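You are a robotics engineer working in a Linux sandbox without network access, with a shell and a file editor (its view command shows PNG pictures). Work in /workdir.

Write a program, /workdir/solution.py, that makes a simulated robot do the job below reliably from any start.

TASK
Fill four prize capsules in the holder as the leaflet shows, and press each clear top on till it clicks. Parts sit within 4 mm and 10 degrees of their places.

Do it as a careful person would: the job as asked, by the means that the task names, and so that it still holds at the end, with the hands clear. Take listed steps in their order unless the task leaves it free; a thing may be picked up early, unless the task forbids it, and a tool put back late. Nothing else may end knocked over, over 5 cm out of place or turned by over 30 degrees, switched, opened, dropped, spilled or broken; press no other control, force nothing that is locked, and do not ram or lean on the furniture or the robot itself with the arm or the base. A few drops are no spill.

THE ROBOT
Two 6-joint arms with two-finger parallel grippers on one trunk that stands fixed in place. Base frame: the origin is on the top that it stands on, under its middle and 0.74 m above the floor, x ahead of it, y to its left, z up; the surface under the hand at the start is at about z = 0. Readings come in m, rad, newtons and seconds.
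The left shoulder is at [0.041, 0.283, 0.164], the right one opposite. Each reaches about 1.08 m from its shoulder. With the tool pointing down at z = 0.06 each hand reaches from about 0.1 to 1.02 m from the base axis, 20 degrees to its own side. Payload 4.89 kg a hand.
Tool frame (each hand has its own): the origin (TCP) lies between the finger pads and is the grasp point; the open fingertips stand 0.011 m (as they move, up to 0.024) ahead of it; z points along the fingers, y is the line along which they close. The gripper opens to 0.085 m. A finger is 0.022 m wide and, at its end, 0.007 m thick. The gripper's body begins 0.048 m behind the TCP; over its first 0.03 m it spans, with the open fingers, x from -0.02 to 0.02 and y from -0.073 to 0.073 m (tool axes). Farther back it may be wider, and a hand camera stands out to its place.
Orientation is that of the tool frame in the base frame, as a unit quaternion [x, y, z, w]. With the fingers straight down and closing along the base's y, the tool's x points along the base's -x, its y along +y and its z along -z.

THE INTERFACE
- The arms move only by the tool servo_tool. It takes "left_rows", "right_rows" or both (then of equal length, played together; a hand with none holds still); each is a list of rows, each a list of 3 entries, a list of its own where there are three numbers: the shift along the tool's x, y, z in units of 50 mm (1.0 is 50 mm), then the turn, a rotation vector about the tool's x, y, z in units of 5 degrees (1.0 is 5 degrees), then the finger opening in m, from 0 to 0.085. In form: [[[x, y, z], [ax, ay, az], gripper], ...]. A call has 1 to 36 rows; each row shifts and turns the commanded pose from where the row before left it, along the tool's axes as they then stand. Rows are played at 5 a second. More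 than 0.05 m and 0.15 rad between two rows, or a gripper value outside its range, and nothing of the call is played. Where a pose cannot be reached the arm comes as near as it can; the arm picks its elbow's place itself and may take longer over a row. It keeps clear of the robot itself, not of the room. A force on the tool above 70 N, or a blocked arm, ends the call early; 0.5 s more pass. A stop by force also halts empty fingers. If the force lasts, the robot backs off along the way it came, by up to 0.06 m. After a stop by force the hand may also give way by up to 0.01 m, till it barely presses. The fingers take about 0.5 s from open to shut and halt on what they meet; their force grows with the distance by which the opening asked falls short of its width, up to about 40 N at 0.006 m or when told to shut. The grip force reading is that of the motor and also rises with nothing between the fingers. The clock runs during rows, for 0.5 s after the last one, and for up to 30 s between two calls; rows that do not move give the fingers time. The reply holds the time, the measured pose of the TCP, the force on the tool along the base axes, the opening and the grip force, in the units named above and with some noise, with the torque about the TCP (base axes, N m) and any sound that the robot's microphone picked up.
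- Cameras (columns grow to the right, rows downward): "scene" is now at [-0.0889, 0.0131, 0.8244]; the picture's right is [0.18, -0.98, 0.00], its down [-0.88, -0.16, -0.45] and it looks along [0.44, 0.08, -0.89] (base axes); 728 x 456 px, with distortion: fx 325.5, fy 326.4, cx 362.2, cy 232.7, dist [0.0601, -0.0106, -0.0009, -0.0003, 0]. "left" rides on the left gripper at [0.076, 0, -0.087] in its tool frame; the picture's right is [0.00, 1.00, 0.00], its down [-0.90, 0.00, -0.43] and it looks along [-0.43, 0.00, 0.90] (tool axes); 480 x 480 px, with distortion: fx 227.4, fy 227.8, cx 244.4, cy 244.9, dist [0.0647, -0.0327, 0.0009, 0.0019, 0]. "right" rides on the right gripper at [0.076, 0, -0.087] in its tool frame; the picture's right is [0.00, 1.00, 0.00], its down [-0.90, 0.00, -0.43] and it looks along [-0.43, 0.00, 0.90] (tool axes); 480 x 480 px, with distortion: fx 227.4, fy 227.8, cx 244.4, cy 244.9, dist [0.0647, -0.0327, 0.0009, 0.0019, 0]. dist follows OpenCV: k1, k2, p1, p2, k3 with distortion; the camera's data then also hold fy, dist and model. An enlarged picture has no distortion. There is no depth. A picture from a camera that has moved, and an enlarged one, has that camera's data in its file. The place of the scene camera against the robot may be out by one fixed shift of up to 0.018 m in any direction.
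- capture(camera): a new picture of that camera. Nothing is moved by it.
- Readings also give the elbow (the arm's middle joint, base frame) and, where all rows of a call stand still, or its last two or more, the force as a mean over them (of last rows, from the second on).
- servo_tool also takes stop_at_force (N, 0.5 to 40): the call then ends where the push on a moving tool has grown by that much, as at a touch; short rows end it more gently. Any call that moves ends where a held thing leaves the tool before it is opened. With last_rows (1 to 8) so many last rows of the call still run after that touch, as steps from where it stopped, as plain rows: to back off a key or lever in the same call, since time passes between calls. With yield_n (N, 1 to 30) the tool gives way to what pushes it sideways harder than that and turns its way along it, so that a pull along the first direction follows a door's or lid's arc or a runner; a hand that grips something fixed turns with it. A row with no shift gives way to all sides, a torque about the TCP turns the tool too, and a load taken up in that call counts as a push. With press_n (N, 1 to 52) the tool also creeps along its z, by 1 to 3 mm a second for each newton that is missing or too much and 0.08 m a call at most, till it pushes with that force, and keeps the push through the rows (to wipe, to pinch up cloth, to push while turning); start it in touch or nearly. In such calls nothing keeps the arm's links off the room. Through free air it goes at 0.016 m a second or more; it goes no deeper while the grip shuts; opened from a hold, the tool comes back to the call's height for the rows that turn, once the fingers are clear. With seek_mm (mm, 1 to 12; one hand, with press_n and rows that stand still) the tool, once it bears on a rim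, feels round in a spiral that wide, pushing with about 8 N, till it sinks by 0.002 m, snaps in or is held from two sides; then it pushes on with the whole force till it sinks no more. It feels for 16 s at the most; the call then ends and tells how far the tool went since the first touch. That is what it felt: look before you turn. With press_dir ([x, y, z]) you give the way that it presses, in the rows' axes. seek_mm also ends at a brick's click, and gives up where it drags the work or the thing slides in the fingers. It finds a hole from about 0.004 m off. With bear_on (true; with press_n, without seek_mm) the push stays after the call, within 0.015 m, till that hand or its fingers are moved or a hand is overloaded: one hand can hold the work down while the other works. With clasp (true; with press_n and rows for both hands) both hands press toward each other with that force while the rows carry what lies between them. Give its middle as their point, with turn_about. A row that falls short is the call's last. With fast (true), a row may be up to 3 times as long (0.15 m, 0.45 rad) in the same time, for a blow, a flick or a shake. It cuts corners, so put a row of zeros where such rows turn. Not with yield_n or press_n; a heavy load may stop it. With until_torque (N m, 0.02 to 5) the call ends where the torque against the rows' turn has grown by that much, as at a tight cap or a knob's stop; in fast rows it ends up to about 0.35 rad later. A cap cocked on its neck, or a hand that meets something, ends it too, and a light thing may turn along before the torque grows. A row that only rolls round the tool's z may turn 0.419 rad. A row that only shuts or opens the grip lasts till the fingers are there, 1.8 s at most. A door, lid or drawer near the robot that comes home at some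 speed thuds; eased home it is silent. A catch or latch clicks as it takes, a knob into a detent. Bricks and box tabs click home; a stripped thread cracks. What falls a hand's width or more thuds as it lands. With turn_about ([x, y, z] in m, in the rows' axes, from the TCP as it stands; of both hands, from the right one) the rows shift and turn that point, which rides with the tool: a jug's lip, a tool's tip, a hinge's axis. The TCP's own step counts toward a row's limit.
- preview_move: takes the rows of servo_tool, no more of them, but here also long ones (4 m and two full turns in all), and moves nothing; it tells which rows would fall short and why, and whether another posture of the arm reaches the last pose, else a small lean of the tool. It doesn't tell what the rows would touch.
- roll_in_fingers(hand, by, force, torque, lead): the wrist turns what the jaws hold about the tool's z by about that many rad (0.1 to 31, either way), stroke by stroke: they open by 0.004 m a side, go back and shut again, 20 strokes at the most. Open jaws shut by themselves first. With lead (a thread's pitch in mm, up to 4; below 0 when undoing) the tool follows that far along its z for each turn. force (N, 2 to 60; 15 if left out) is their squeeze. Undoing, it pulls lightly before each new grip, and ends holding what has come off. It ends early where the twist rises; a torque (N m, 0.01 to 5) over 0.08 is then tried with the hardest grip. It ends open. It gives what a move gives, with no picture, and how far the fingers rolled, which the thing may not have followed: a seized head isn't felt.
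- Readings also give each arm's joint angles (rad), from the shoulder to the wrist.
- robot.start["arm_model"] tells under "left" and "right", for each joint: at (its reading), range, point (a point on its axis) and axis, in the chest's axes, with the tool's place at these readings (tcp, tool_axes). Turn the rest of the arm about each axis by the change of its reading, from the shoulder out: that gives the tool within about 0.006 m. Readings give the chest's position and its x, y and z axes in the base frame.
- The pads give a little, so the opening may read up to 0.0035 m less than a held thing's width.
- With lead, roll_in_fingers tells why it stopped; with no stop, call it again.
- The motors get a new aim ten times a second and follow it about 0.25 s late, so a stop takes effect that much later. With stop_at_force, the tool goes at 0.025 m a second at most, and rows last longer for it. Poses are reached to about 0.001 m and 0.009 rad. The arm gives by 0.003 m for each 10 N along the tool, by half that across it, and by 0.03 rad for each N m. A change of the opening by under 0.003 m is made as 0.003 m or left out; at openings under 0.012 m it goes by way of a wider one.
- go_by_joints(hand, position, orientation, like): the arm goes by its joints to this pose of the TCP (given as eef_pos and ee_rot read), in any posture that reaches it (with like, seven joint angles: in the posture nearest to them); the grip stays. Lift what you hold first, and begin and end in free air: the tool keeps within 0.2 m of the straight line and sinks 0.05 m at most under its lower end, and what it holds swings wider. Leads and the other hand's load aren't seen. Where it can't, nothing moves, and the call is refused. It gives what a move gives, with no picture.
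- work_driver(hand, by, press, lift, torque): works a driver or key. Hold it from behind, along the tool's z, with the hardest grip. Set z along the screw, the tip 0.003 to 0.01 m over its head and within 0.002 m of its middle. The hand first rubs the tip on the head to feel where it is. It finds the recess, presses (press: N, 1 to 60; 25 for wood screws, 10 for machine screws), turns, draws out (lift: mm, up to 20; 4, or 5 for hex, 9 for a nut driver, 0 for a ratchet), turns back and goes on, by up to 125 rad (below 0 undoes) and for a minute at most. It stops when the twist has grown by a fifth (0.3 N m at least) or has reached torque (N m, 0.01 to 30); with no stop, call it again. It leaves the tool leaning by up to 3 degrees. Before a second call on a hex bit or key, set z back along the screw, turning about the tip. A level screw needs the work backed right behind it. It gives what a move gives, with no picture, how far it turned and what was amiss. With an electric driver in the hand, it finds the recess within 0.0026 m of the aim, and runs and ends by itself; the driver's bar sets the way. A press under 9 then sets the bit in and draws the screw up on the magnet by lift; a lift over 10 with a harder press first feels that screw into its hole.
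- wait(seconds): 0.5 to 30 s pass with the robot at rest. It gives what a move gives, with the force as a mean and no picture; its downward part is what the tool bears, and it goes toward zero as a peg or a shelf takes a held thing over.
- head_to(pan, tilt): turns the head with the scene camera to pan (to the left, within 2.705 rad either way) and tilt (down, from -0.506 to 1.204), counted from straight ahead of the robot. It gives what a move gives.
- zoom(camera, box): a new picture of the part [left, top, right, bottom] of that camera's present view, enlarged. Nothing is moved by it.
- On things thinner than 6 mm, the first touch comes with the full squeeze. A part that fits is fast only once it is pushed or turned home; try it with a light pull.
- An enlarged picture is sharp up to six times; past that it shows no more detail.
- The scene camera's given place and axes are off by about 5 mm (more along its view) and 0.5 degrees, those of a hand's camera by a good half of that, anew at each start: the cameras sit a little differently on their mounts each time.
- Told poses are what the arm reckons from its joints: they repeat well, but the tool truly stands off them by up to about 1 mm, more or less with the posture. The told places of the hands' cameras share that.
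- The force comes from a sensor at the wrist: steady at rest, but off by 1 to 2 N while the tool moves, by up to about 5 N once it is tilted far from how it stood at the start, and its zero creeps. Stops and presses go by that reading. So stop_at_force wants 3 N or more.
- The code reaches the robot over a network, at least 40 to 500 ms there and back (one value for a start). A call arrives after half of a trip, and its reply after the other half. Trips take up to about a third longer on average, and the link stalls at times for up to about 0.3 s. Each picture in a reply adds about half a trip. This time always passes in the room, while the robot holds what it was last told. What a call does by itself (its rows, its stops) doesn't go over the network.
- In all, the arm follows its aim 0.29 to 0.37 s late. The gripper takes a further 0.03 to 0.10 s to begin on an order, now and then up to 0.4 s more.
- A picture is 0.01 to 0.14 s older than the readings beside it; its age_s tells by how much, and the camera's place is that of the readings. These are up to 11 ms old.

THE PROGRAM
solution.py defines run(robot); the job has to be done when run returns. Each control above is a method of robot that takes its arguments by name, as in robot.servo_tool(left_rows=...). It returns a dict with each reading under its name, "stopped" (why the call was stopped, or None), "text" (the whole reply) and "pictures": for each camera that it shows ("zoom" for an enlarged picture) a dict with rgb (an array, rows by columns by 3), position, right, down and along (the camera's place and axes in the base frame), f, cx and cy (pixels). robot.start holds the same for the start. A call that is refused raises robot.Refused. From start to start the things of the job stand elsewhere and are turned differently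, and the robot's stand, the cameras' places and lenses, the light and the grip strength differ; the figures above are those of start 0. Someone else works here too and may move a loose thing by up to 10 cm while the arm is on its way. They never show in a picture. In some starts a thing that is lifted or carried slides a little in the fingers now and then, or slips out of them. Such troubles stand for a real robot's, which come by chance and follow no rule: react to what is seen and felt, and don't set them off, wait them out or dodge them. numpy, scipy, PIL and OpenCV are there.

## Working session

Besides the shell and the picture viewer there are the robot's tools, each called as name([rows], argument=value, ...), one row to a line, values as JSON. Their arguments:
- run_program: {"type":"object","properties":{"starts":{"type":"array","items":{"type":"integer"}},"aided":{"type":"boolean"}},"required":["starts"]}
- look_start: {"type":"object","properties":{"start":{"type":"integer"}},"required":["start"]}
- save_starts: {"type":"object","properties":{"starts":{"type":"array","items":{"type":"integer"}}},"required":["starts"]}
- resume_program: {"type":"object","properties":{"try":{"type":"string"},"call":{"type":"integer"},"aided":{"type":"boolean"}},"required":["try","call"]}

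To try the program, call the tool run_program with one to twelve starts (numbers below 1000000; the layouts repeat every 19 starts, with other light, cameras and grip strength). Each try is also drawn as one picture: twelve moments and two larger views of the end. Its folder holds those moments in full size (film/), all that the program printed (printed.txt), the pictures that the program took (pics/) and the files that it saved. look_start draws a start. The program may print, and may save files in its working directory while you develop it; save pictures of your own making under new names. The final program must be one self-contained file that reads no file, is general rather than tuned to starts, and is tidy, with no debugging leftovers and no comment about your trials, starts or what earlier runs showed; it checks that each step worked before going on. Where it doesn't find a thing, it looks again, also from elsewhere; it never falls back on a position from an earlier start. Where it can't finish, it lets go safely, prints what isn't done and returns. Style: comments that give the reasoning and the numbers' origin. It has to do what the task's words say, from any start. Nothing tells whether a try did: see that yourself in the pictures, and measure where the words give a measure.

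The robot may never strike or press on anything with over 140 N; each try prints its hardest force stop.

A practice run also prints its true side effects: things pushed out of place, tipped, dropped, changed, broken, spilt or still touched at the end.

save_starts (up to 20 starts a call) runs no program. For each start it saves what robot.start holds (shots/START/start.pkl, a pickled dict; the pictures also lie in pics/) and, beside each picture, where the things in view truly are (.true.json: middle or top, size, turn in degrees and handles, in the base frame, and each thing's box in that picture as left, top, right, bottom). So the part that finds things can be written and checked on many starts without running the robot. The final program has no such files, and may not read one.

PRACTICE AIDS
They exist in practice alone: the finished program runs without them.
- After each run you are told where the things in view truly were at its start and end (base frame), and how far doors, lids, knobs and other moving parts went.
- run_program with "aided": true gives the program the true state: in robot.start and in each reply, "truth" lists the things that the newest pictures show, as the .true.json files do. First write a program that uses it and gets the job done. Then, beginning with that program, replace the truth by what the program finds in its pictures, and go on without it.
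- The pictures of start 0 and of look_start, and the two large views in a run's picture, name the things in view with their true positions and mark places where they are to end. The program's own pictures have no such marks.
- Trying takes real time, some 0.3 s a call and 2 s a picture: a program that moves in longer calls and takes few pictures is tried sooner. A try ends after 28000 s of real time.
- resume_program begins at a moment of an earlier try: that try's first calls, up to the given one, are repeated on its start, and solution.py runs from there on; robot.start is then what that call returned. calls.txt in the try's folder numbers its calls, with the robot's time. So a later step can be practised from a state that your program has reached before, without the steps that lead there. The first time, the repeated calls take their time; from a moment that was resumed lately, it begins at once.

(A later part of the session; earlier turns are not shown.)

run_program(starts=[0,8,23], aided=true)

```text
start 0: the program ran to its end; ended at 635 s after 433 calls; force stops 0; side effects: none; picture: runs/019_start0/film.png
truly, at the start (base frame, m): capsule cup middle [0.014, 0.16, 0.014], turned 38.0 degrees; dice prize middle [0.258, 0.254, 0.009], turned 103.0 degrees; capsule cup middle [0.251, 0.148, 0.014], turned -159.0 degrees; heart prize middle [0.346, -0.197, 0.008], turned 144.0 degrees; capsule cup middle [0.326, 0.294, 0.014], turned -175.0 degrees; flower prize middle [0.159, 0.264, 0.008], turned 149.0 degrees; capsule cup middle [0.368, 0.214, 0.014], turned -165.0 degrees; star prize middle [0.296, -0.173, 0.008], turned 168.0 degrees; capsule top middle [0.363, 0.094, 0.014], turned 176.0 degrees; capsule top middle [0.149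, -0.266, 0.014], turned -32.0 degrees; capsule top middle [0.216, -0.165, 0.014], turned 127.0 degrees; capsule top middle [0.285, -0.274, 0.014], turned 176.0 degrees; leaflet middle [0.525, 0.01, 0.133], turned -91.0 degrees; twine reel middle [0.57, -0.48, 0.03], turned -100.0 degrees; twine reel middle [0.57, 0.48, 0.03], turned 180.0 degrees
truly, at the end (base frame, m): capsule cup middle [0.198, 0.042, 0.022], turned 38.0 degrees; dice prize middle [0.258, 0.254, 0.009], turned 103.0 degrees; capsule cup middle [0.198, -0.042, 0.022], turned -169.0 degrees; heart prize middle [0.111, -0.16, 0.008], turned -99.0 degrees; capsule cup middle [0.282, 0.042, 0.022], turned -174.0 degrees; flower prize middle [0.159, 0.264, 0.008], turned 149.0 degrees; capsule cup middle [0.282, -0.042, 0.022], turned -166.0 degrees; star prize middle [0.296, -0.173, 0.008], turned 168.0 degrees; capsule top middle [0.363, 0.094, 0.014], turned 176.0 degrees; capsule top middle [0.149, -0.266, 0.014], turned -32.0 degrees; capsule top middle [0.216, -0.165, 0.014], turned 127.0 degrees; capsule top middle [0.285, -0.274, 0.014], turned 176.0 degrees; case cover middle [0.342, 0.688, 0.058], turned -90.0 degrees; twine reel middle [0.56, 0.59, 0.03], turned -140.0 degrees; twine reel middle [0.57, 0.48, 0.03], turned 180.0 degrees; twine reel middle [0.57, -0.48, 0.03], turned -100.0 degrees
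 0.1] yaw 0 tilt 1/0 gap 0.0208 19.0
[342 496s]  held heart q 0.80 moved [-1.1, 0.3, -0.2] err [-1.2, 1.7, 0.1] yaw 5 tilt 27/0 gap 0.0208 18.4
[342 496s]  aside 0.0
[347 506s]  put short 0.3 [-0.3, -0.0, 0.1] [0.114, -0.158, 0.037, 2.269, 0.0]
[352 511s]  lie heart r [0.112, -0.158, 0.008] q 0.96 err [0.4, 0.9, 0.0] yaw 1 tilt 0/0
[352 511s] pick heart right [0.115, -0.156, 0.034, 2.316, 0.0]
[358 521s]  held heart q 0.85 moved [0.0, -0.7, -0.1] err [0.7, -0.1, -0.4] yaw 1 tilt 2/0 gap 0.0208 18.6
[361 524s]  held heart q 0.80 moved [-4.4, 0.7, 3.4] err [-3.2, 3.0, -3.0] yaw 5 tilt 24/0 gap 0.0208 18.9
[361 524s]  aside 0.0
[366 534s]  put short 0.6 [0.2, -0.2, -0.5] [0.116, -0.159, 0.04, 2.269, 0.0]
[371 539s]  lie heart r [0.115, -0.157, 0.008] q 0.95 err [0.4, 0.4, 0.0] yaw 1 tilt 0/0
[371 539s] pick heart right [0.117, -0.154, 0.034, 2.39, 0.0]
[377 549s]  held heart q 0.85 moved [-0.1, -0.5, -0.1] err [0.7, 0.7, 0.5] yaw 1 tilt 1/0 gap 0.0208 18.4
[380 551s]  held heart q 0.79 moved [-3.4, 0.5, 3.1] err [-2.3, 2.8, -2.6] yaw 4 tilt 23/0 gap 0.0208 18.4
[380 551s]  aside 0.0
[385 561s]  put short 0.2 [0.0, 0.2, 0.1] [0.116, -0.158, 0.04, 2.443, 0.0]
[390 566s]  lie heart r [0.113, -0.159, 0.008] q 0.96 err [0.4, 0.5, 0.0] yaw 0 tilt 0/0
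[390 566s] pick heart right [0.115, -0.157, 0.034, 2.531, 0.0]
[398 580s]  held heart q 0.70 moved [0.2, -0.8, -0.1] err [1.1, 0.1, -0.0] yaw 2 tilt 3/0 gap 0.0208 19.1
[401 582s]  held heart q 0.78 moved [-6.9, -0.4, 7.0] err [-3.8, 5.4, -7.3] yaw -2 tilt 20/0 gap 0.0208 18.3
[401 582s]  aside 0.0
[406 592s]  put short 0.5 [0.3, -0.1, -0.4] [0.118, -0.161, 0.043, 2.443, 0.0]
[411 597s]  lie heart r [0.115, -0.151, 0.007] q 0.96 err [0.5, 1.0, -0.0] yaw -0 tilt 0/0
[414 599s]  lie heart r [0.115, -0.151, 0.008] q 0.96 err [0.6, 1.1, 0.0] yaw 0 tilt 0/0
[414 599s] pick heart right [0.116, -0.148, 0.034, 2.644, 0.0]
[420 609s]  held heart q 0.61 moved [-0.2, -0.9, -0.2] err [0.6, 0.8, 0.2] yaw 1 tilt 2/0 gap 0.0208 19.1
[423 612s]  held heart q 0.79 moved [-3.3, 0.6, 2.6] err [-2.5, 1.8, -2.2] yaw 8 tilt 26/0 gap 0.0208 18.7
[423 612s]  aside 0.0
[428 622s]  put short 0.7 [-0.4, 0.4, 0.4] [0.115, -0.159, 0.039, 2.269, 0.0]
Stopped: it did not work in 14 attempts.  Not done: the heart in the blue cup; the die in the pink cup; the star in the green cup; the flower in the yellow cup; a top clicked on the green cup; a top clicked on the yellow cup; a top clicked on the blue cup; a top clicked on the pink cup.
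[433 635s] end

start 8: the program ran to its end; ended at 1157 s after 1087 calls; force stops 0; side effects: none; picture: runs/019_start8/film.png
truly, at the start (base frame, m): capsule cup middle [0.343, 0.021, 0.014], turned 48.0 degrees; dice prize middle [0.179, 0.119, 0.009], turned 175.0 degrees; capsule cup middle [0.258, 0.314, 0.014], turned -37.0 degrees; heart prize middle [0.362, -0.253, 0.008], turned 47.0 degrees; capsule cup middle [0.351, 0.114, 0.014], turned -2.0 degrees; flower prize middle [0.382, 0.223, 0.008], turned 168.0 degrees; capsule cup middle [0.269, 0.126, 0.014], turned -161.0 degrees; star prize middle [0.356, -0.146, 0.008], turned 65.0 degrees; capsule top middle [0.096, -0.003, 0.014], turned 41.0 degrees; capsule top middle [0.185, -0.408, 0.014], turned -1.0 degrees; capsule top middle [0.329, -0.403, 0.014], turned 121.0 degrees; capsule top middle [0.075, -0.177, 0.014], turned 85.0 degrees; leaflet middle [0.512, -0.094, 0.133], turned -90.0 degrees; twine reel middle [0.57, -0.53, 0.03], turned -100.0 degrees
truly, at the end (base frame, m): capsule cup middle [0.198, -0.008, 0.022], turned 48.0 degrees; dice prize middle [0.179, 0.119, 0.009], turned 175.0 degrees; capsule cup middle [0.198, -0.092, 0.022], turned -67.0 degrees; heart prize middle [0.195, -0.095, 0.019], turned -40.0 degrees; capsule cup middle [0.282, -0.008, 0.022], turned -52.0 degrees; flower prize middle [0.382, 0.223, 0.008], turned 168.0 degrees; capsule cup middle [0.282, -0.092, 0.022], turned -161.0 degrees; star prize middle [0.356, -0.146, 0.008], turned 65.0 degrees; capsule top middle [0.096, -0.003, 0.014], turned 41.0 degrees; capsule top middle [0.185, -0.408, 0.014], turned -1.0 degrees; capsule top middle [0.329, -0.403, 0.014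], turned 121.0 degrees; capsule top middle [0.075, -0.177, 0.014], turned 85.0 degrees; case cover middle [0.342, 0.638, 0.058], turned -90.0 degrees; twine reel middle [0.56, 0.54, 0.03], turned -140.0 degrees; twine reel middle [0.57, -0.53, 0.03], turned -100.0 degrees; twine reel middle [0.57, 0.43, 0.03], turned -180.0 degrees
, -3.4, 0.5] yaw -80 tilt 0/90
[1012 1080s]  cup blue [0.2, -0.1] err [-0.4, -1.5, 0.0] tilt 0/0
[1012 1080s]  nudge [-3.0, -6.0] 29
[1020 1087s]  lie heart r [0.194, -0.102, 0.019] q 0.49 err [-1.3, -5.8, 0.5] yaw -59 tilt 0/90
[1020 1087s]  cup blue [0.2, -0.3] err [-0.4, -1.6, 0.0] tilt 0/0
[1020 1087s]  nudge [-3.7, -8.5] 9
[1028 1094s]  lie heart r [0.196, -0.098, 0.019] q 0.51 err [1.2, -2.0, 0.5] yaw -104 tilt 0/90
[1028 1094s]  cup blue [0.2, -0.1] err [-0.4, -1.4, 0.0] tilt 0/0
[1028 1094s]  nudge [-1.2, -4.6] 54
[1036 1102s]  lie heart r [0.198, -0.099, 0.019] q 0.51 err [2.6, -3.2, 0.5] yaw -127 tilt 0/90
[1036 1102s]  cup blue [0.3, -0.1] err [-0.3, -1.5, 0.0] tilt 0/0
[1036 1102s]  nudge [0.2, -5.8] 77
[1044 1110s]  lie heart r [0.197, -0.1, 0.019] q 0.53 err [1.9, -3.5, 0.5] yaw -127 tilt 0/90
[1044 1110s]  cup blue [-0.2, -0.1] err [-0.8, -1.5, 0.0] tilt 0/0
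[1044 1110s]  nudge [-0.4, -6.2] 77
[1052 1117s]  lie heart r [0.197, -0.098, 0.019] q 0.51 err [2.0, -2.3, 0.5] yaw -120 tilt 0/90
[1052 1117s]  cup blue [-0.1, 0.0] err [-0.7, -1.4, 0.0] tilt 0/0
[1052 1117s]  nudge [-0.4, -4.9] 70
[1060 1124s]  lie heart r [0.197, -0.099, 0.019] q 0.52 err [2.1, -3.9, 0.5] yaw -126 tilt 0/90
[1060 1124s]  cup blue [-0.2, -0.0] err [-0.8, -1.4, 0.0] tilt 0/0
[1060 1124s]  nudge [-0.3, -5.6] 75
[1068 1132s]  lie heart r [0.197, -0.099, 0.019] q 0.52 err [1.9, -2.8, 0.5] yaw -121 tilt 0/90
[1068 1132s]  cup blue [0.0, -0.1] err [-0.6, -1.5, 0.0] tilt 0/0
[1068 1132s]  nudge [-0.5, -5.5] 70
[1076 1139s]  lie heart r [0.193, -0.101, 0.019] q 0.51 err [-0.6, -6.4, 0.5] yaw -63 tilt 0/90
[1076 1139s]  cup blue [-0.2, 0.1] err [-0.8, -1.3, 0.0] tilt 0/0
[1076 1139s]  nudge [-4.0, -8.0] 12
heart: the heart will not stay in the middle of its cup
[1081 1145s] RECOVER [0.196, -0.095, 0.069, -0.698, 0.0] 
[1085 1149s] note 1 top(0.19,-0.41)1.2 top(0.33,-0.40)1.1 top(0.10,-0.01)1.1 star(0.36,-0.15)1.0 die(0.18,0.12)0.7 flower(0.38,0.22)0.7 top(0.37,0.54)0.4 die(0.25,0.62)0.4 die(0.25,0.58)0.3 top(0.31,0.54)0.3 die(0.41,0.06)0.7 die(0.41,-0.04)0.6 die(0.41,0.00)0.6 top(0.08,-0.17)1.1 pink(0.20,-0.01)0.8 green(0.28,-0.09)0.8 heart(0.20,-0.10)0.7 yellow(0.28,-0.01)0.6
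Stopped: it did not work in 14 attempts.  Not done: the heart in the blue cup; the die in the pink cup; the star in the green cup; the flower in the yellow cup; a top clicked on the green cup; a top clicked on the yellow cup; a top clicked on the blue cup; a top clicked on the pink cup.
[1087 1157s] end

start 23: the program ran to its end; ended at 748 s after 503 calls; force stops 0; side effects: none; picture: runs/019_start23/film.png
truly, at the start (base frame, m): capsule cup middle [0.183, 0.156, 0.014], turned -159.0 degrees; dice prize middle [0.421, -0.012, 0.009], turned 134.0 degrees; capsule cup middle [0.297, 0.431, 0.014], turned 140.0 degrees; heart prize middle [0.1, -0.168, 0.008], turned -133.0 degrees; capsule cup middle [0.186, 0.029, 0.014], turned 117.0 degrees; flower prize middle [0.399, 0.117, 0.008], turned 49.0 degrees; capsule cup middle [0.237, 0.304, 0.014], turned 70.0 degrees; star prize middle [0.395, 0.055, 0.008], turned -27.0 degrees; capsule top middle [0.351, -0.234, 0.014], turned 142.0 degrees; capsule top middle [0.216, -0.187, 0.014], turned -23.0 degrees; capsule top middle [0.397, -0.107, 0.014], turned 122.0 degrees; capsule top middle [0.191, -0.075, 0.014], turned 153.0 degrees; leaflet middle [0.57, 0.105, 0.133], turned -86.0 degrees; twine reel middle [0.62, -0.38, 0.03], turned -100.0 degrees; twine reel middle [0.62, 0.58, 0.03], turned 180.0 degrees; twine reel middle [0.61, 0.69, 0.03], turned -140.0 degrees
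truly, at the end (base frame, m): capsule cup middle [0.248, 0.142, 0.022], turned -163.0 degrees; dice prize middle [0.248, 0.142, 0.021], turned -88.0 degrees; capsule cup middle [0.248, 0.058, 0.022], turned 139.0 degrees; heart prize middle [0.248, 0.058, 0.02], turned -90.0 degrees; capsule cup middle [0.332, 0.142, 0.022], turned 116.0 degrees; flower prize middle [0.399, 0.117, 0.008], turned 49.0 degrees; capsule cup middle [0.332, 0.058, 0.022], turned 51.0 degrees; star prize middle [0.386, 0.261, 0.008], turned -92.0 degrees; capsule top middle [0.351, -0.234, 0.014], turned 142.0 degrees; capsule top middle [0.216, -0.187, 0.014], turned -23.0 degrees; capsule top middle [0.397, -0.107, 0.014], turned 122.0 degrees; capsule top middle [0.191, -0.075, 0.014], turned 153.0 degrees; case cover middle [0.392, 0.788, 0.058], turned -90.0 degrees; twine reel middle [0.62, 0.58, 0.03], turned 180.0 degrees; twine reel middle [0.61, 0.69, 0.03], turned -140.0 degrees; large flower middle [0.19, -0.89, 0.018], turned -39.0 degrees
92 575s]  aside -0.0
[399 587s]  put short 0.6 [0.2, 0.2, 0.5] [0.384, 0.263, 0.028, -0.175, -0.0]
[404 593s]  lie star l [0.385, 0.263, 0.008] q 0.96 err [-0.3, 0.7, 0.0] yaw -0 tilt 0/0
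[404 593s] pick star left [0.385, 0.264, 0.028, -0.176, -0.0]
[410 602s]  held star q 0.81 moved [0.1, 0.3, 0.0] err [-0.6, -0.0, -0.2] yaw -1 tilt 2/0 gap 0.0218 18.6
[410 602s]  aside -0.0
[415 612s]  put short 1.0 [0.7, 0.3, 0.6] [0.385, 0.263, 0.028, -0.349, -0.0]
[420 617s]  lie star l [0.385, 0.262, 0.008] q 0.96 err [-1.0, 0.2, 0.0] yaw 0 tilt 0/0
[420 617s] pick star left [0.385, 0.263, 0.028, -0.347, -0.0]
[426 627s]  held star q 0.82 moved [0.6, 0.3, -0.2] err [-1.8, 0.7, 0.6] yaw -0 tilt 2/0 gap 0.0218 18.9
[426 627s]  aside -0.0
[431 636s]  put short 1.0 [-0.5, 0.3, 0.8] [0.385, 0.262, 0.027, -0.349, -0.0]
[436 642s]  lie star l [0.384, 0.262, 0.008] q 0.96 err [-1.3, -0.1, 0.0] yaw 0 tilt 0/0
[436 642s] pick star left [0.384, 0.263, 0.028, -0.348, -0.0]
[442 651s]  held star q 0.82 moved [0.1, 0.1, -0.2] err [-1.2, -0.1, 0.2] yaw -1 tilt 2/0 gap 0.0218 18.3
[442 651s]  aside -0.0
[447 661s]  put short 0.8 [-0.0, -0.3, 0.7] [0.385, 0.263, 0.028, -0.349, -0.0]
[452 666s]  lie star l [0.384, 0.262, 0.008] q 0.96 err [-0.4, 0.7, 0.0] yaw 0 tilt 0/0
[452 666s] pick star left [0.385, 0.263, 0.028, -0.348, -0.0]
[458 676s]  held star q 0.82 moved [0.7, 0.2, -0.1] err [-1.2, 0.7, 0.4] yaw -1 tilt 2/0 gap 0.0221 18.8
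[458 676s]  aside -0.0
[463 685s]  put short 0.9 [-0.0, -0.3, 0.8] [0.385, 0.263, 0.027, -0.349, -0.0]
[468 690s]  lie star l [0.384, 0.262, 0.008] q 0.96 err [-0.6, 0.8, 0.0] yaw 1 tilt 0/0
[468 690s] pick star left [0.385, 0.263, 0.028, -0.339, -0.0]
[474 700s]  held star q 0.81 moved [0.0, 0.0, -0.1] err [-1.4, 0.3, -0.2] yaw -0 tilt 2/0 gap 0.0218 18.6
[474 700s]  aside -0.0
[481 713s]  put short 0.8 [0.2, -0.0, 0.7] [0.384, 0.263, 0.028, -0.349, -0.0]
[486 718s]  lie star l [0.384, 0.262, 0.008] q 0.96 err [-0.6, 0.4, 0.0] yaw 0 tilt 0/0
[486 718s] pick star left [0.385, 0.263, 0.028, -0.349, -0.0]
[494 732s]  held star q 0.82 moved [0.2, -0.1, 0.1] err [-0.8, 0.6, -0.4] yaw -1 tilt 1/0 gap 0.0218 18.2
[494 732s]  aside -0.0
[499 741s]  put short 0.7 [-0.0, -0.6, 0.4] [0.384, 0.263, 0.028, -0.349, -0.0]
Stopped: it did not work in 14 attempts.  Not done: the star in the green cup; the flower in the yellow cup; a top clicked on the green cup; a top clicked on the yellow cup; a top clicked on the blue cup; a top clicked on the pink cup.
[503 748s] end
```

```bash
cd /workdir; head -c 9000 runs/019_start0/printed.txt
```

```text
[40 52s] cal right 4 [0.2403, 0.0006, -0.005] [-0.4, 0.5, -3.9, 0.1, -1.0, -0.5] 0.96
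[55 79s] cal left 4 [0.2414, 0.0006, -0.0009] [-2.6, 1.4, 4.0, 0.2, -2.5, -3.9] 0.95
[55 79s] note 8 top(0.15,-0.27)1.2 top(0.28,-0.27)1.0 top(0.22,-0.17)1.0 top(0.36,0.09)1.0 heart(0.35,-0.20)1.0 pink(0.01,0.17)1.0 star(0.30,-0.17)1.0 blue(0.25,0.15)1.0 yellow(0.32,0.30)0.8 green(0.37,0.21)0.8 flower(0.16,0.27)0.7 die(0.26,0.26)0.6 top(0.38,0.59)0.4 top(0.31,0.59)0.3
[58 88s]  lie green l [0.369, 0.215, 0.014] q 0.74 err [1.2, 0.5, 0.0] tilt 0/0
[58 88s] pick green left [0.369, 0.215, 0.032, 1.92, 0.0]
[64 98s]  held green q 0.33 moved [-0.2, -0.3, -1.0] err [-0.0, 1.1, 1.6] tilt 2/0 gap 0.0495 17.8
[67 102s]  held green q 0.44 moved [0.2, -1.3, 0.8] err [1.4, 0.6, -0.7] tilt 1/0 gap 0.0495 18.2
[70 108s]  put short 2.4 [-0.6, -0.2, 2.3] [0.283, -0.042, 0.038, 1.92, 0.0]
[75 113s]  cup green [0.1, 0.0] err [1.4, 0.6, 0.0] tilt 0/0
[78 116s]  lie yellow l [0.328, 0.295, 0.014] q 0.76 err [1.5, 0.6, 0.0] tilt 0/0
[78 116s] pick yellow left [0.328, 0.295, 0.032, 1.92, 0.0]
[88 133s]  held yellow q 0.47 moved [-0.6, -1.2, 1.0] err [1.0, 0.4, -1.2] tilt 1/0 gap 0.0492 18.5
[91 136s]  held yellow q 0.46 moved [0.3, -0.3, -0.7] err [1.3, 0.3, -0.2] tilt 0/0 gap 0.0492 18.4
[94 142s]  put short 1.2 [-0.2, -0.1, 1.2] [0.282, 0.042, 0.039, 1.92, 0.0]
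[99 147s]  cup yellow [-0.5, 0.2] err [0.9, 0.7, 0.0] tilt 0/0
[102 149s]  lie blue l [0.253, 0.148, 0.014] q 0.77 err [2.2, 0.3, 0.0] tilt 0/0
[102 149s] pick blue left [0.253, 0.148, 0.032, 1.92, 0.0]
[108 159s]  held blue q 0.47 moved [-0.4, -1.0, 0.9] err [0.9, 0.3, -0.5] tilt 1/0 gap 0.0502 18.4
[111 163s]  held blue q 0.51 moved [0.1, -0.3, 0.1] err [1.8, 0.6, -0.7] tilt 1/0 gap 0.0502 18.3
[114 169s]  put short 0.8 [0.5, -0.1, 0.6] [0.198, -0.042, 0.04, 1.745, 0.0]
[119 174s]  cup blue [0.2, 0.0] err [1.6, 0.7, 0.0] tilt 0/0
[122 178s]  lie pink l [0.015, 0.16, 0.014] q 0.78 err [1.0, -0.2, 0.0] tilt 0/0
[125 180s]  lie pink l [0.015, 0.16, 0.014] q 0.77 err [0.8, -0.1, 0.0] tilt 0/0
[125 180s] pick pink left [0.015, 0.16, 0.032, 1.047, 0.0]
[131 190s]  held pink q 0.52 moved [-0.2, -0.8, 1.0] err [1.0, 0.4, -1.6] tilt 1/0 gap 0.0502 18.8
[134 194s]  held pink q 0.50 moved [0.4, 0.1, -0.4] err [1.1, 0.1, -0.9] tilt 1/0 gap 0.0502 19.1
[137 200s]  put short 1.0 [0.1, -0.3, 1.0] [0.199, 0.043, 0.039, 1.047, 0.0]
[142 205s]  cup pink [0.2, 0.1] err [1.7, 0.8, 0.0] tilt 0/0
[147 216s]  lie heart r [0.346, -0.196, 0.008] q 0.96 err [0.3, 0.6, 0.0] yaw -0 tilt 0/0
[147 216s] pick heart right [0.347, -0.199, 0.034, 0.201, 0.0]
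[153 226s]  held heart q 0.86 moved [0.9, 0.7, -0.5] err [0.0, 0.7, 0.1] yaw 1 tilt 1/0 gap 0.0208 18.6
[156 231s]  held heart q 0.76 moved [-4.6, -1.6, 4.6] err [-2.7, 3.6, -4.1] yaw 4 tilt 26/0 gap 0.0208 19.5
[156 231s]  aside 0.0
[161 241s]  put short 0.4 [0.3, -0.3, 0.1] [0.115, -0.159, 0.041, 2.269, 0.0]
[166 246s]  lie heart r [0.112, -0.161, 0.008] q 0.96 err [0.3, 0.6, 0.0] yaw -0 tilt 0/0
[169 248s]  lie heart r [0.112, -0.162, 0.008] q 0.96 err [0.2, 0.4, 0.0] yaw 0 tilt 0/0
[169 248s] pick heart right [0.114, -0.159, 0.034, 2.588, 0.0]
[175 258s]  held heart q 0.64 moved [0.1, -0.7, -0.1] err [0.2, 0.1, -0.1] yaw 1 tilt 1/0 gap 0.0208 18.8
[178 261s]  held heart q 0.78 moved [-6.3, -1.3, 5.5] err [-3.0, 5.0, -5.3] yaw -4 tilt 25/0 gap 0.0208 18.8
[178 261s]  aside 0.0
[185 274s]  put short 0.9 [0.5, -0.3, -0.6] [0.117, -0.161, 0.043, 2.443, 0.0]
[190 279s]  lie heart r [0.114, -0.16, 0.008] q 0.96 err [0.2, 0.7, 0.0] yaw 0 tilt 0/0
[190 279s] pick heart right [0.116, -0.158, 0.034, 2.554, 0.0]
[196 289s]  held heart q 0.67 moved [0.3, -0.6, -0.0] err [1.1, 0.5, 0.4] yaw 1 tilt 1/0 gap 0.0208 19.7
[199 292s]  held heart q 0.81 moved [-3.5, 0.6, 2.0] err [-1.7, 2.3, -2.0] yaw 5 tilt 25/0 gap 0.0208 18.6
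[199 292s]  aside 0.0
[204 302s]  put short 0.3 [0.1, -0.2, -0.2] [0.115, -0.159, 0.039, 2.269, 0.0]
[209 307s]  lie heart r [0.113, -0.158, 0.008] q 0.96 err [0.9, 1.0, 0.0] yaw 1 tilt 0/0
[209 307s] pick heart right [0.115, -0.156, 0.034, 2.333, 0.0]
[215 317s]  held heart q 0.85 moved [0.1, -1.6, 0.1] err [1.0, 0.9, -0.4] yaw -5 tilt 2/0 gap 0.0208 19.4
[218 319s]  held heart q 0.77 moved [-7.4, -1.0, 7.5] err [-3.6, 6.8, -7.4] yaw -11 tilt 15/0 gap 0.0208 18.5
[218 319s]  aside 0.0
[223 329s]  put short 0.3 [0.1, -0.0, 0.3] [0.118, -0.161, 0.043, 2.618, 0.0]
[228 334s]  lie heart r [0.113, -0.156, 0.008] q 0.96 err [0.8, 0.5, 0.0] yaw -0 tilt 0/0
[231 337s]  lie heart r [0.113, -0.156, 0.008] q 0.96 err [1.0, 0.5, 0.0] yaw -0 tilt 0/0
[231 337s] pick heart right [0.114, -0.153, 0.034, 2.808, 0.0]
[237 346s]  held heart q 0.72 moved [0.2, -0.7, -0.2] err [0.2, 0.6, 0.8] yaw 1 tilt 1/0 gap 0.0208 18.5
[240 349s]  held heart q 0.78 moved [-6.4, 0.0, 6.5] err [-3.4, 4.5, -5.9] yaw 6 tilt 23/0 gap 0.0208 18.7
[240 349s]  aside 0.0
[245 359s]  put short 0.8 [0.4, 0.7, -0.2] [0.117, -0.161, 0.043, 2.269, 0.0]
[250 364s]  lie heart r [0.113, -0.156, 0.008] q 0.96 err [1.5, 0.9, 0.0] yaw 0 tilt 0/0
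[250 364s] pick heart right [0.116, -0.154, 0.034, 2.361, 0.0]
[256 374s]  held heart q 0.85 moved [0.1, -0.8, 0.1] err [0.7, 0.2, -0.3] yaw 2 tilt 1/0 gap 0.0208 18.9
[259 376s]  held heart q 0.80 moved [-4.1, 0.7, 3.5] err [-2.9, 3.0, -4.2] yaw 4 tilt 23/0 gap 0.0208 19.1
[259 376s]  aside 0.0
[264 387s]  put short 0.7 [0.4, -0.4, -0.3] [0.116, -0.159, 0.04, 2.269, 0.0]
[269 392s]  lie heart r [0.112, -0.158, 0.008] q 0.96 err [1.0, 0.5, 0.0] yaw 0 tilt 0/0
[269 392s] pick heart right [0.114, -0.156, 0.034, 2.269, 0.0]
[275 402s]  held heart q 0.86 moved [0.7, -2.0, -0.5] err [1.3, 1.0, 0.6] yaw -5 tilt 7/0 gap 0.0208 18.3
[278 404s]  held heart q 0.77 moved [-2.5, 0.2, 1.5] err [-0.8, 2.8, -1.3] yaw -12 tilt 12/0 gap 0.0208 19.2
[278 404s]  aside 0.0
[285 418s]  put short 0.7 [-0.4, 0.5, 0.1] [0.113, -0.158, 0.035, 2.618, 0.0]
[290 423s]  lie heart r [0.112, -0.16, 0.008] q 0.96 err [0.5, 1.1, 0.0] yaw 0 tilt 0/0
[293 425s]  lie heart r [0.111, -0.16, 0.008] q 0.96 err [0.5, 1.0, 0.0] yaw -1 tilt 0/0
[293 425s] pick heart right [0.113, -0.157, 0.034, 2.675, 0.0]
[299 435s]  held heart q 0.59 moved [0.2, -1.4, 0.1] err [1.1, 0.9, -0.4] yaw 1 tilt 2/0 gap 0.0208 19.1
[302 438s]  held heart q 0.80 moved [-5.0, 1.1, 4.4] err [-3.0, 3.1, -5.2] yaw 2 tilt 21/0 gap 0.0208 19.3
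[302 438s]  aside 0.0
[307 447s]  put short 0.8 [-0.1, -0.5, -0.6] [0.116, -0.159, 0.041, 2.443, 0.0]
[312 452s]  lie heart r [0.112, -0.159, 0.008] q 0.96 err [1.0, 0.1, 0.0] yaw 1 tilt 0/0
[312 452s] pick heart right [0.114, -0.156, 0.034, 2.471, 0.0]
[318 463s]  held heart q 0.75 moved [-0.0, -0.7, -0.1] err [0.4, 0.7, 0.3] yaw 2 tilt 2/0 gap 0.0208 18.5
[321 465s]  held heart q 0.78 moved [-4.7, 0.7, 4.3] err [-3.7, 2.4, -4.4] yaw 6 tilt 20/0 gap 0.0208 18.8
[321 465s]  aside 0.0
[326 475s]  put short 0.6 [-0.0, 0.4, -0.5] [0.117, -0.16, 0.041, 2.269, 0.0]
[331 480s]  lie heart r [0.113, -0.157, 0.008] q 0.96 err [0.5, 0.8, 0.0] yaw -0 tilt 0/0
[331 480s] pick heart right [0.115, -0.155, 0.034, 2.3, 0.0]
[339 494s]  held heart q 0.85 moved [-0.2, -0.9, 0.2] err [0.0, 0.6, 0.1] yaw 0 tilt 1/0 gap 0.0208 19.0
[342 496s]  held heart q 0.80 moved [-1.1, 0.3, -0.2] err [-1.2, 1.7, 0.1] yaw 5 tilt 27/0 gap 0.0208 18.4
[342 496s]  aside 0.0
[347 506s]  put short 0.3 [-0.3, -0.0, 0.1] [0.114, -0.158, 0.037, 2.269, 0.0]
[352 511s]  lie heart r [0.112, -0.158, 0.008] q 0.96 err [0.4, 0.9, 0.0] yaw 1 tilt 0/0
[352 511s] pick heart right [0.115, -0.156, 0.034, 2.316, 0.0]
[358 521s]  held heart q 0.85 moved [0.0, -0.7, -0.1] err [0.7, -0.1, -0.4] yaw 1 tilt 2/0 gap 0.0208 18.6
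[361 524s]  held heart q 0.80 moved [-4.4, 0.7, 3.4] err [-3.2, 3.0, -3.0] yaw 5 tilt 24/0 gap 0.0208 18.9
[361 524s]  aside 0.0
[366 534s]  put short 0.6 [0.2, -0.2, -0.5] [0.116, -0.159, 0.04, 2.269, 0.0]
[371 539s]  lie heart r [0.115, -0.157, 0.008] q 0.95 err [0.4, 0.4, 0.0] yaw 1 tilt 0/0
[371 539s] pick heart right [0.117, -0.154, 0.034, 2.39, 0.0]
[377 549s]  held heart q 0.85 moved [-0.1, -0.5, -0.1] err [0.7, 0.7, 0.5] yaw 1 tilt 1/0 gap 0.0208 18.4
[380 551s]  held heart q 0.79 moved [-3.4, 0.5, 3.1] err [-2.3, 2.8, -2.6] yaw 4 tilt 23/0 gap 0.0208 18.4
[380 551s]  aside 0.0
[385 561s]  put short 0.2 [0.0, 0.2, 0.1] [0.116, -0.158, 0.04, 2.443, 0.0]
[390 566s]  lie heart r [0.113, -0.159, 0.008] q 0.96 err [0.4, 0.5, 0.0] yaw 0 tilt 0/0
[390 566s] pick heart right [0.115, -0.157, 0.034, 2.531, 0.0]
[398 580s]  held heart q 0.70 moved [0.2, -0.8, -0.1] err [1.1, 0.1, -0.0] yaw 2 tilt 3/0 gap 0.0208 19.1
[401 582s]  held heart q 0.78 moved [-6.9, -0.4, 7.0] err [-3.8, 5.4, -7.3] yaw -2 tilt 20/0 gap 0.0208 18.3
[401 582s]  aside 0.0
[406 592s]  put short 0.5 [0.3, -0.1, -0.4] [0.118, -0.161, 0.043, 2.443, 0.0]
[411 597s]  lie heart r [0.115, -0.151, 0.007] q 0.96 err [0.5, 1.0, -0.0] yaw -0 tilt 0/0
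[414 599s]  lie heart r [0.115, -0.151, 0.008] q 0.96 err [0.6, 1.1, 0.0] yaw 0 tilt 0/0
[414 599s] pick heart right [0.116, -0.148, 0.034, 2.644, 
```

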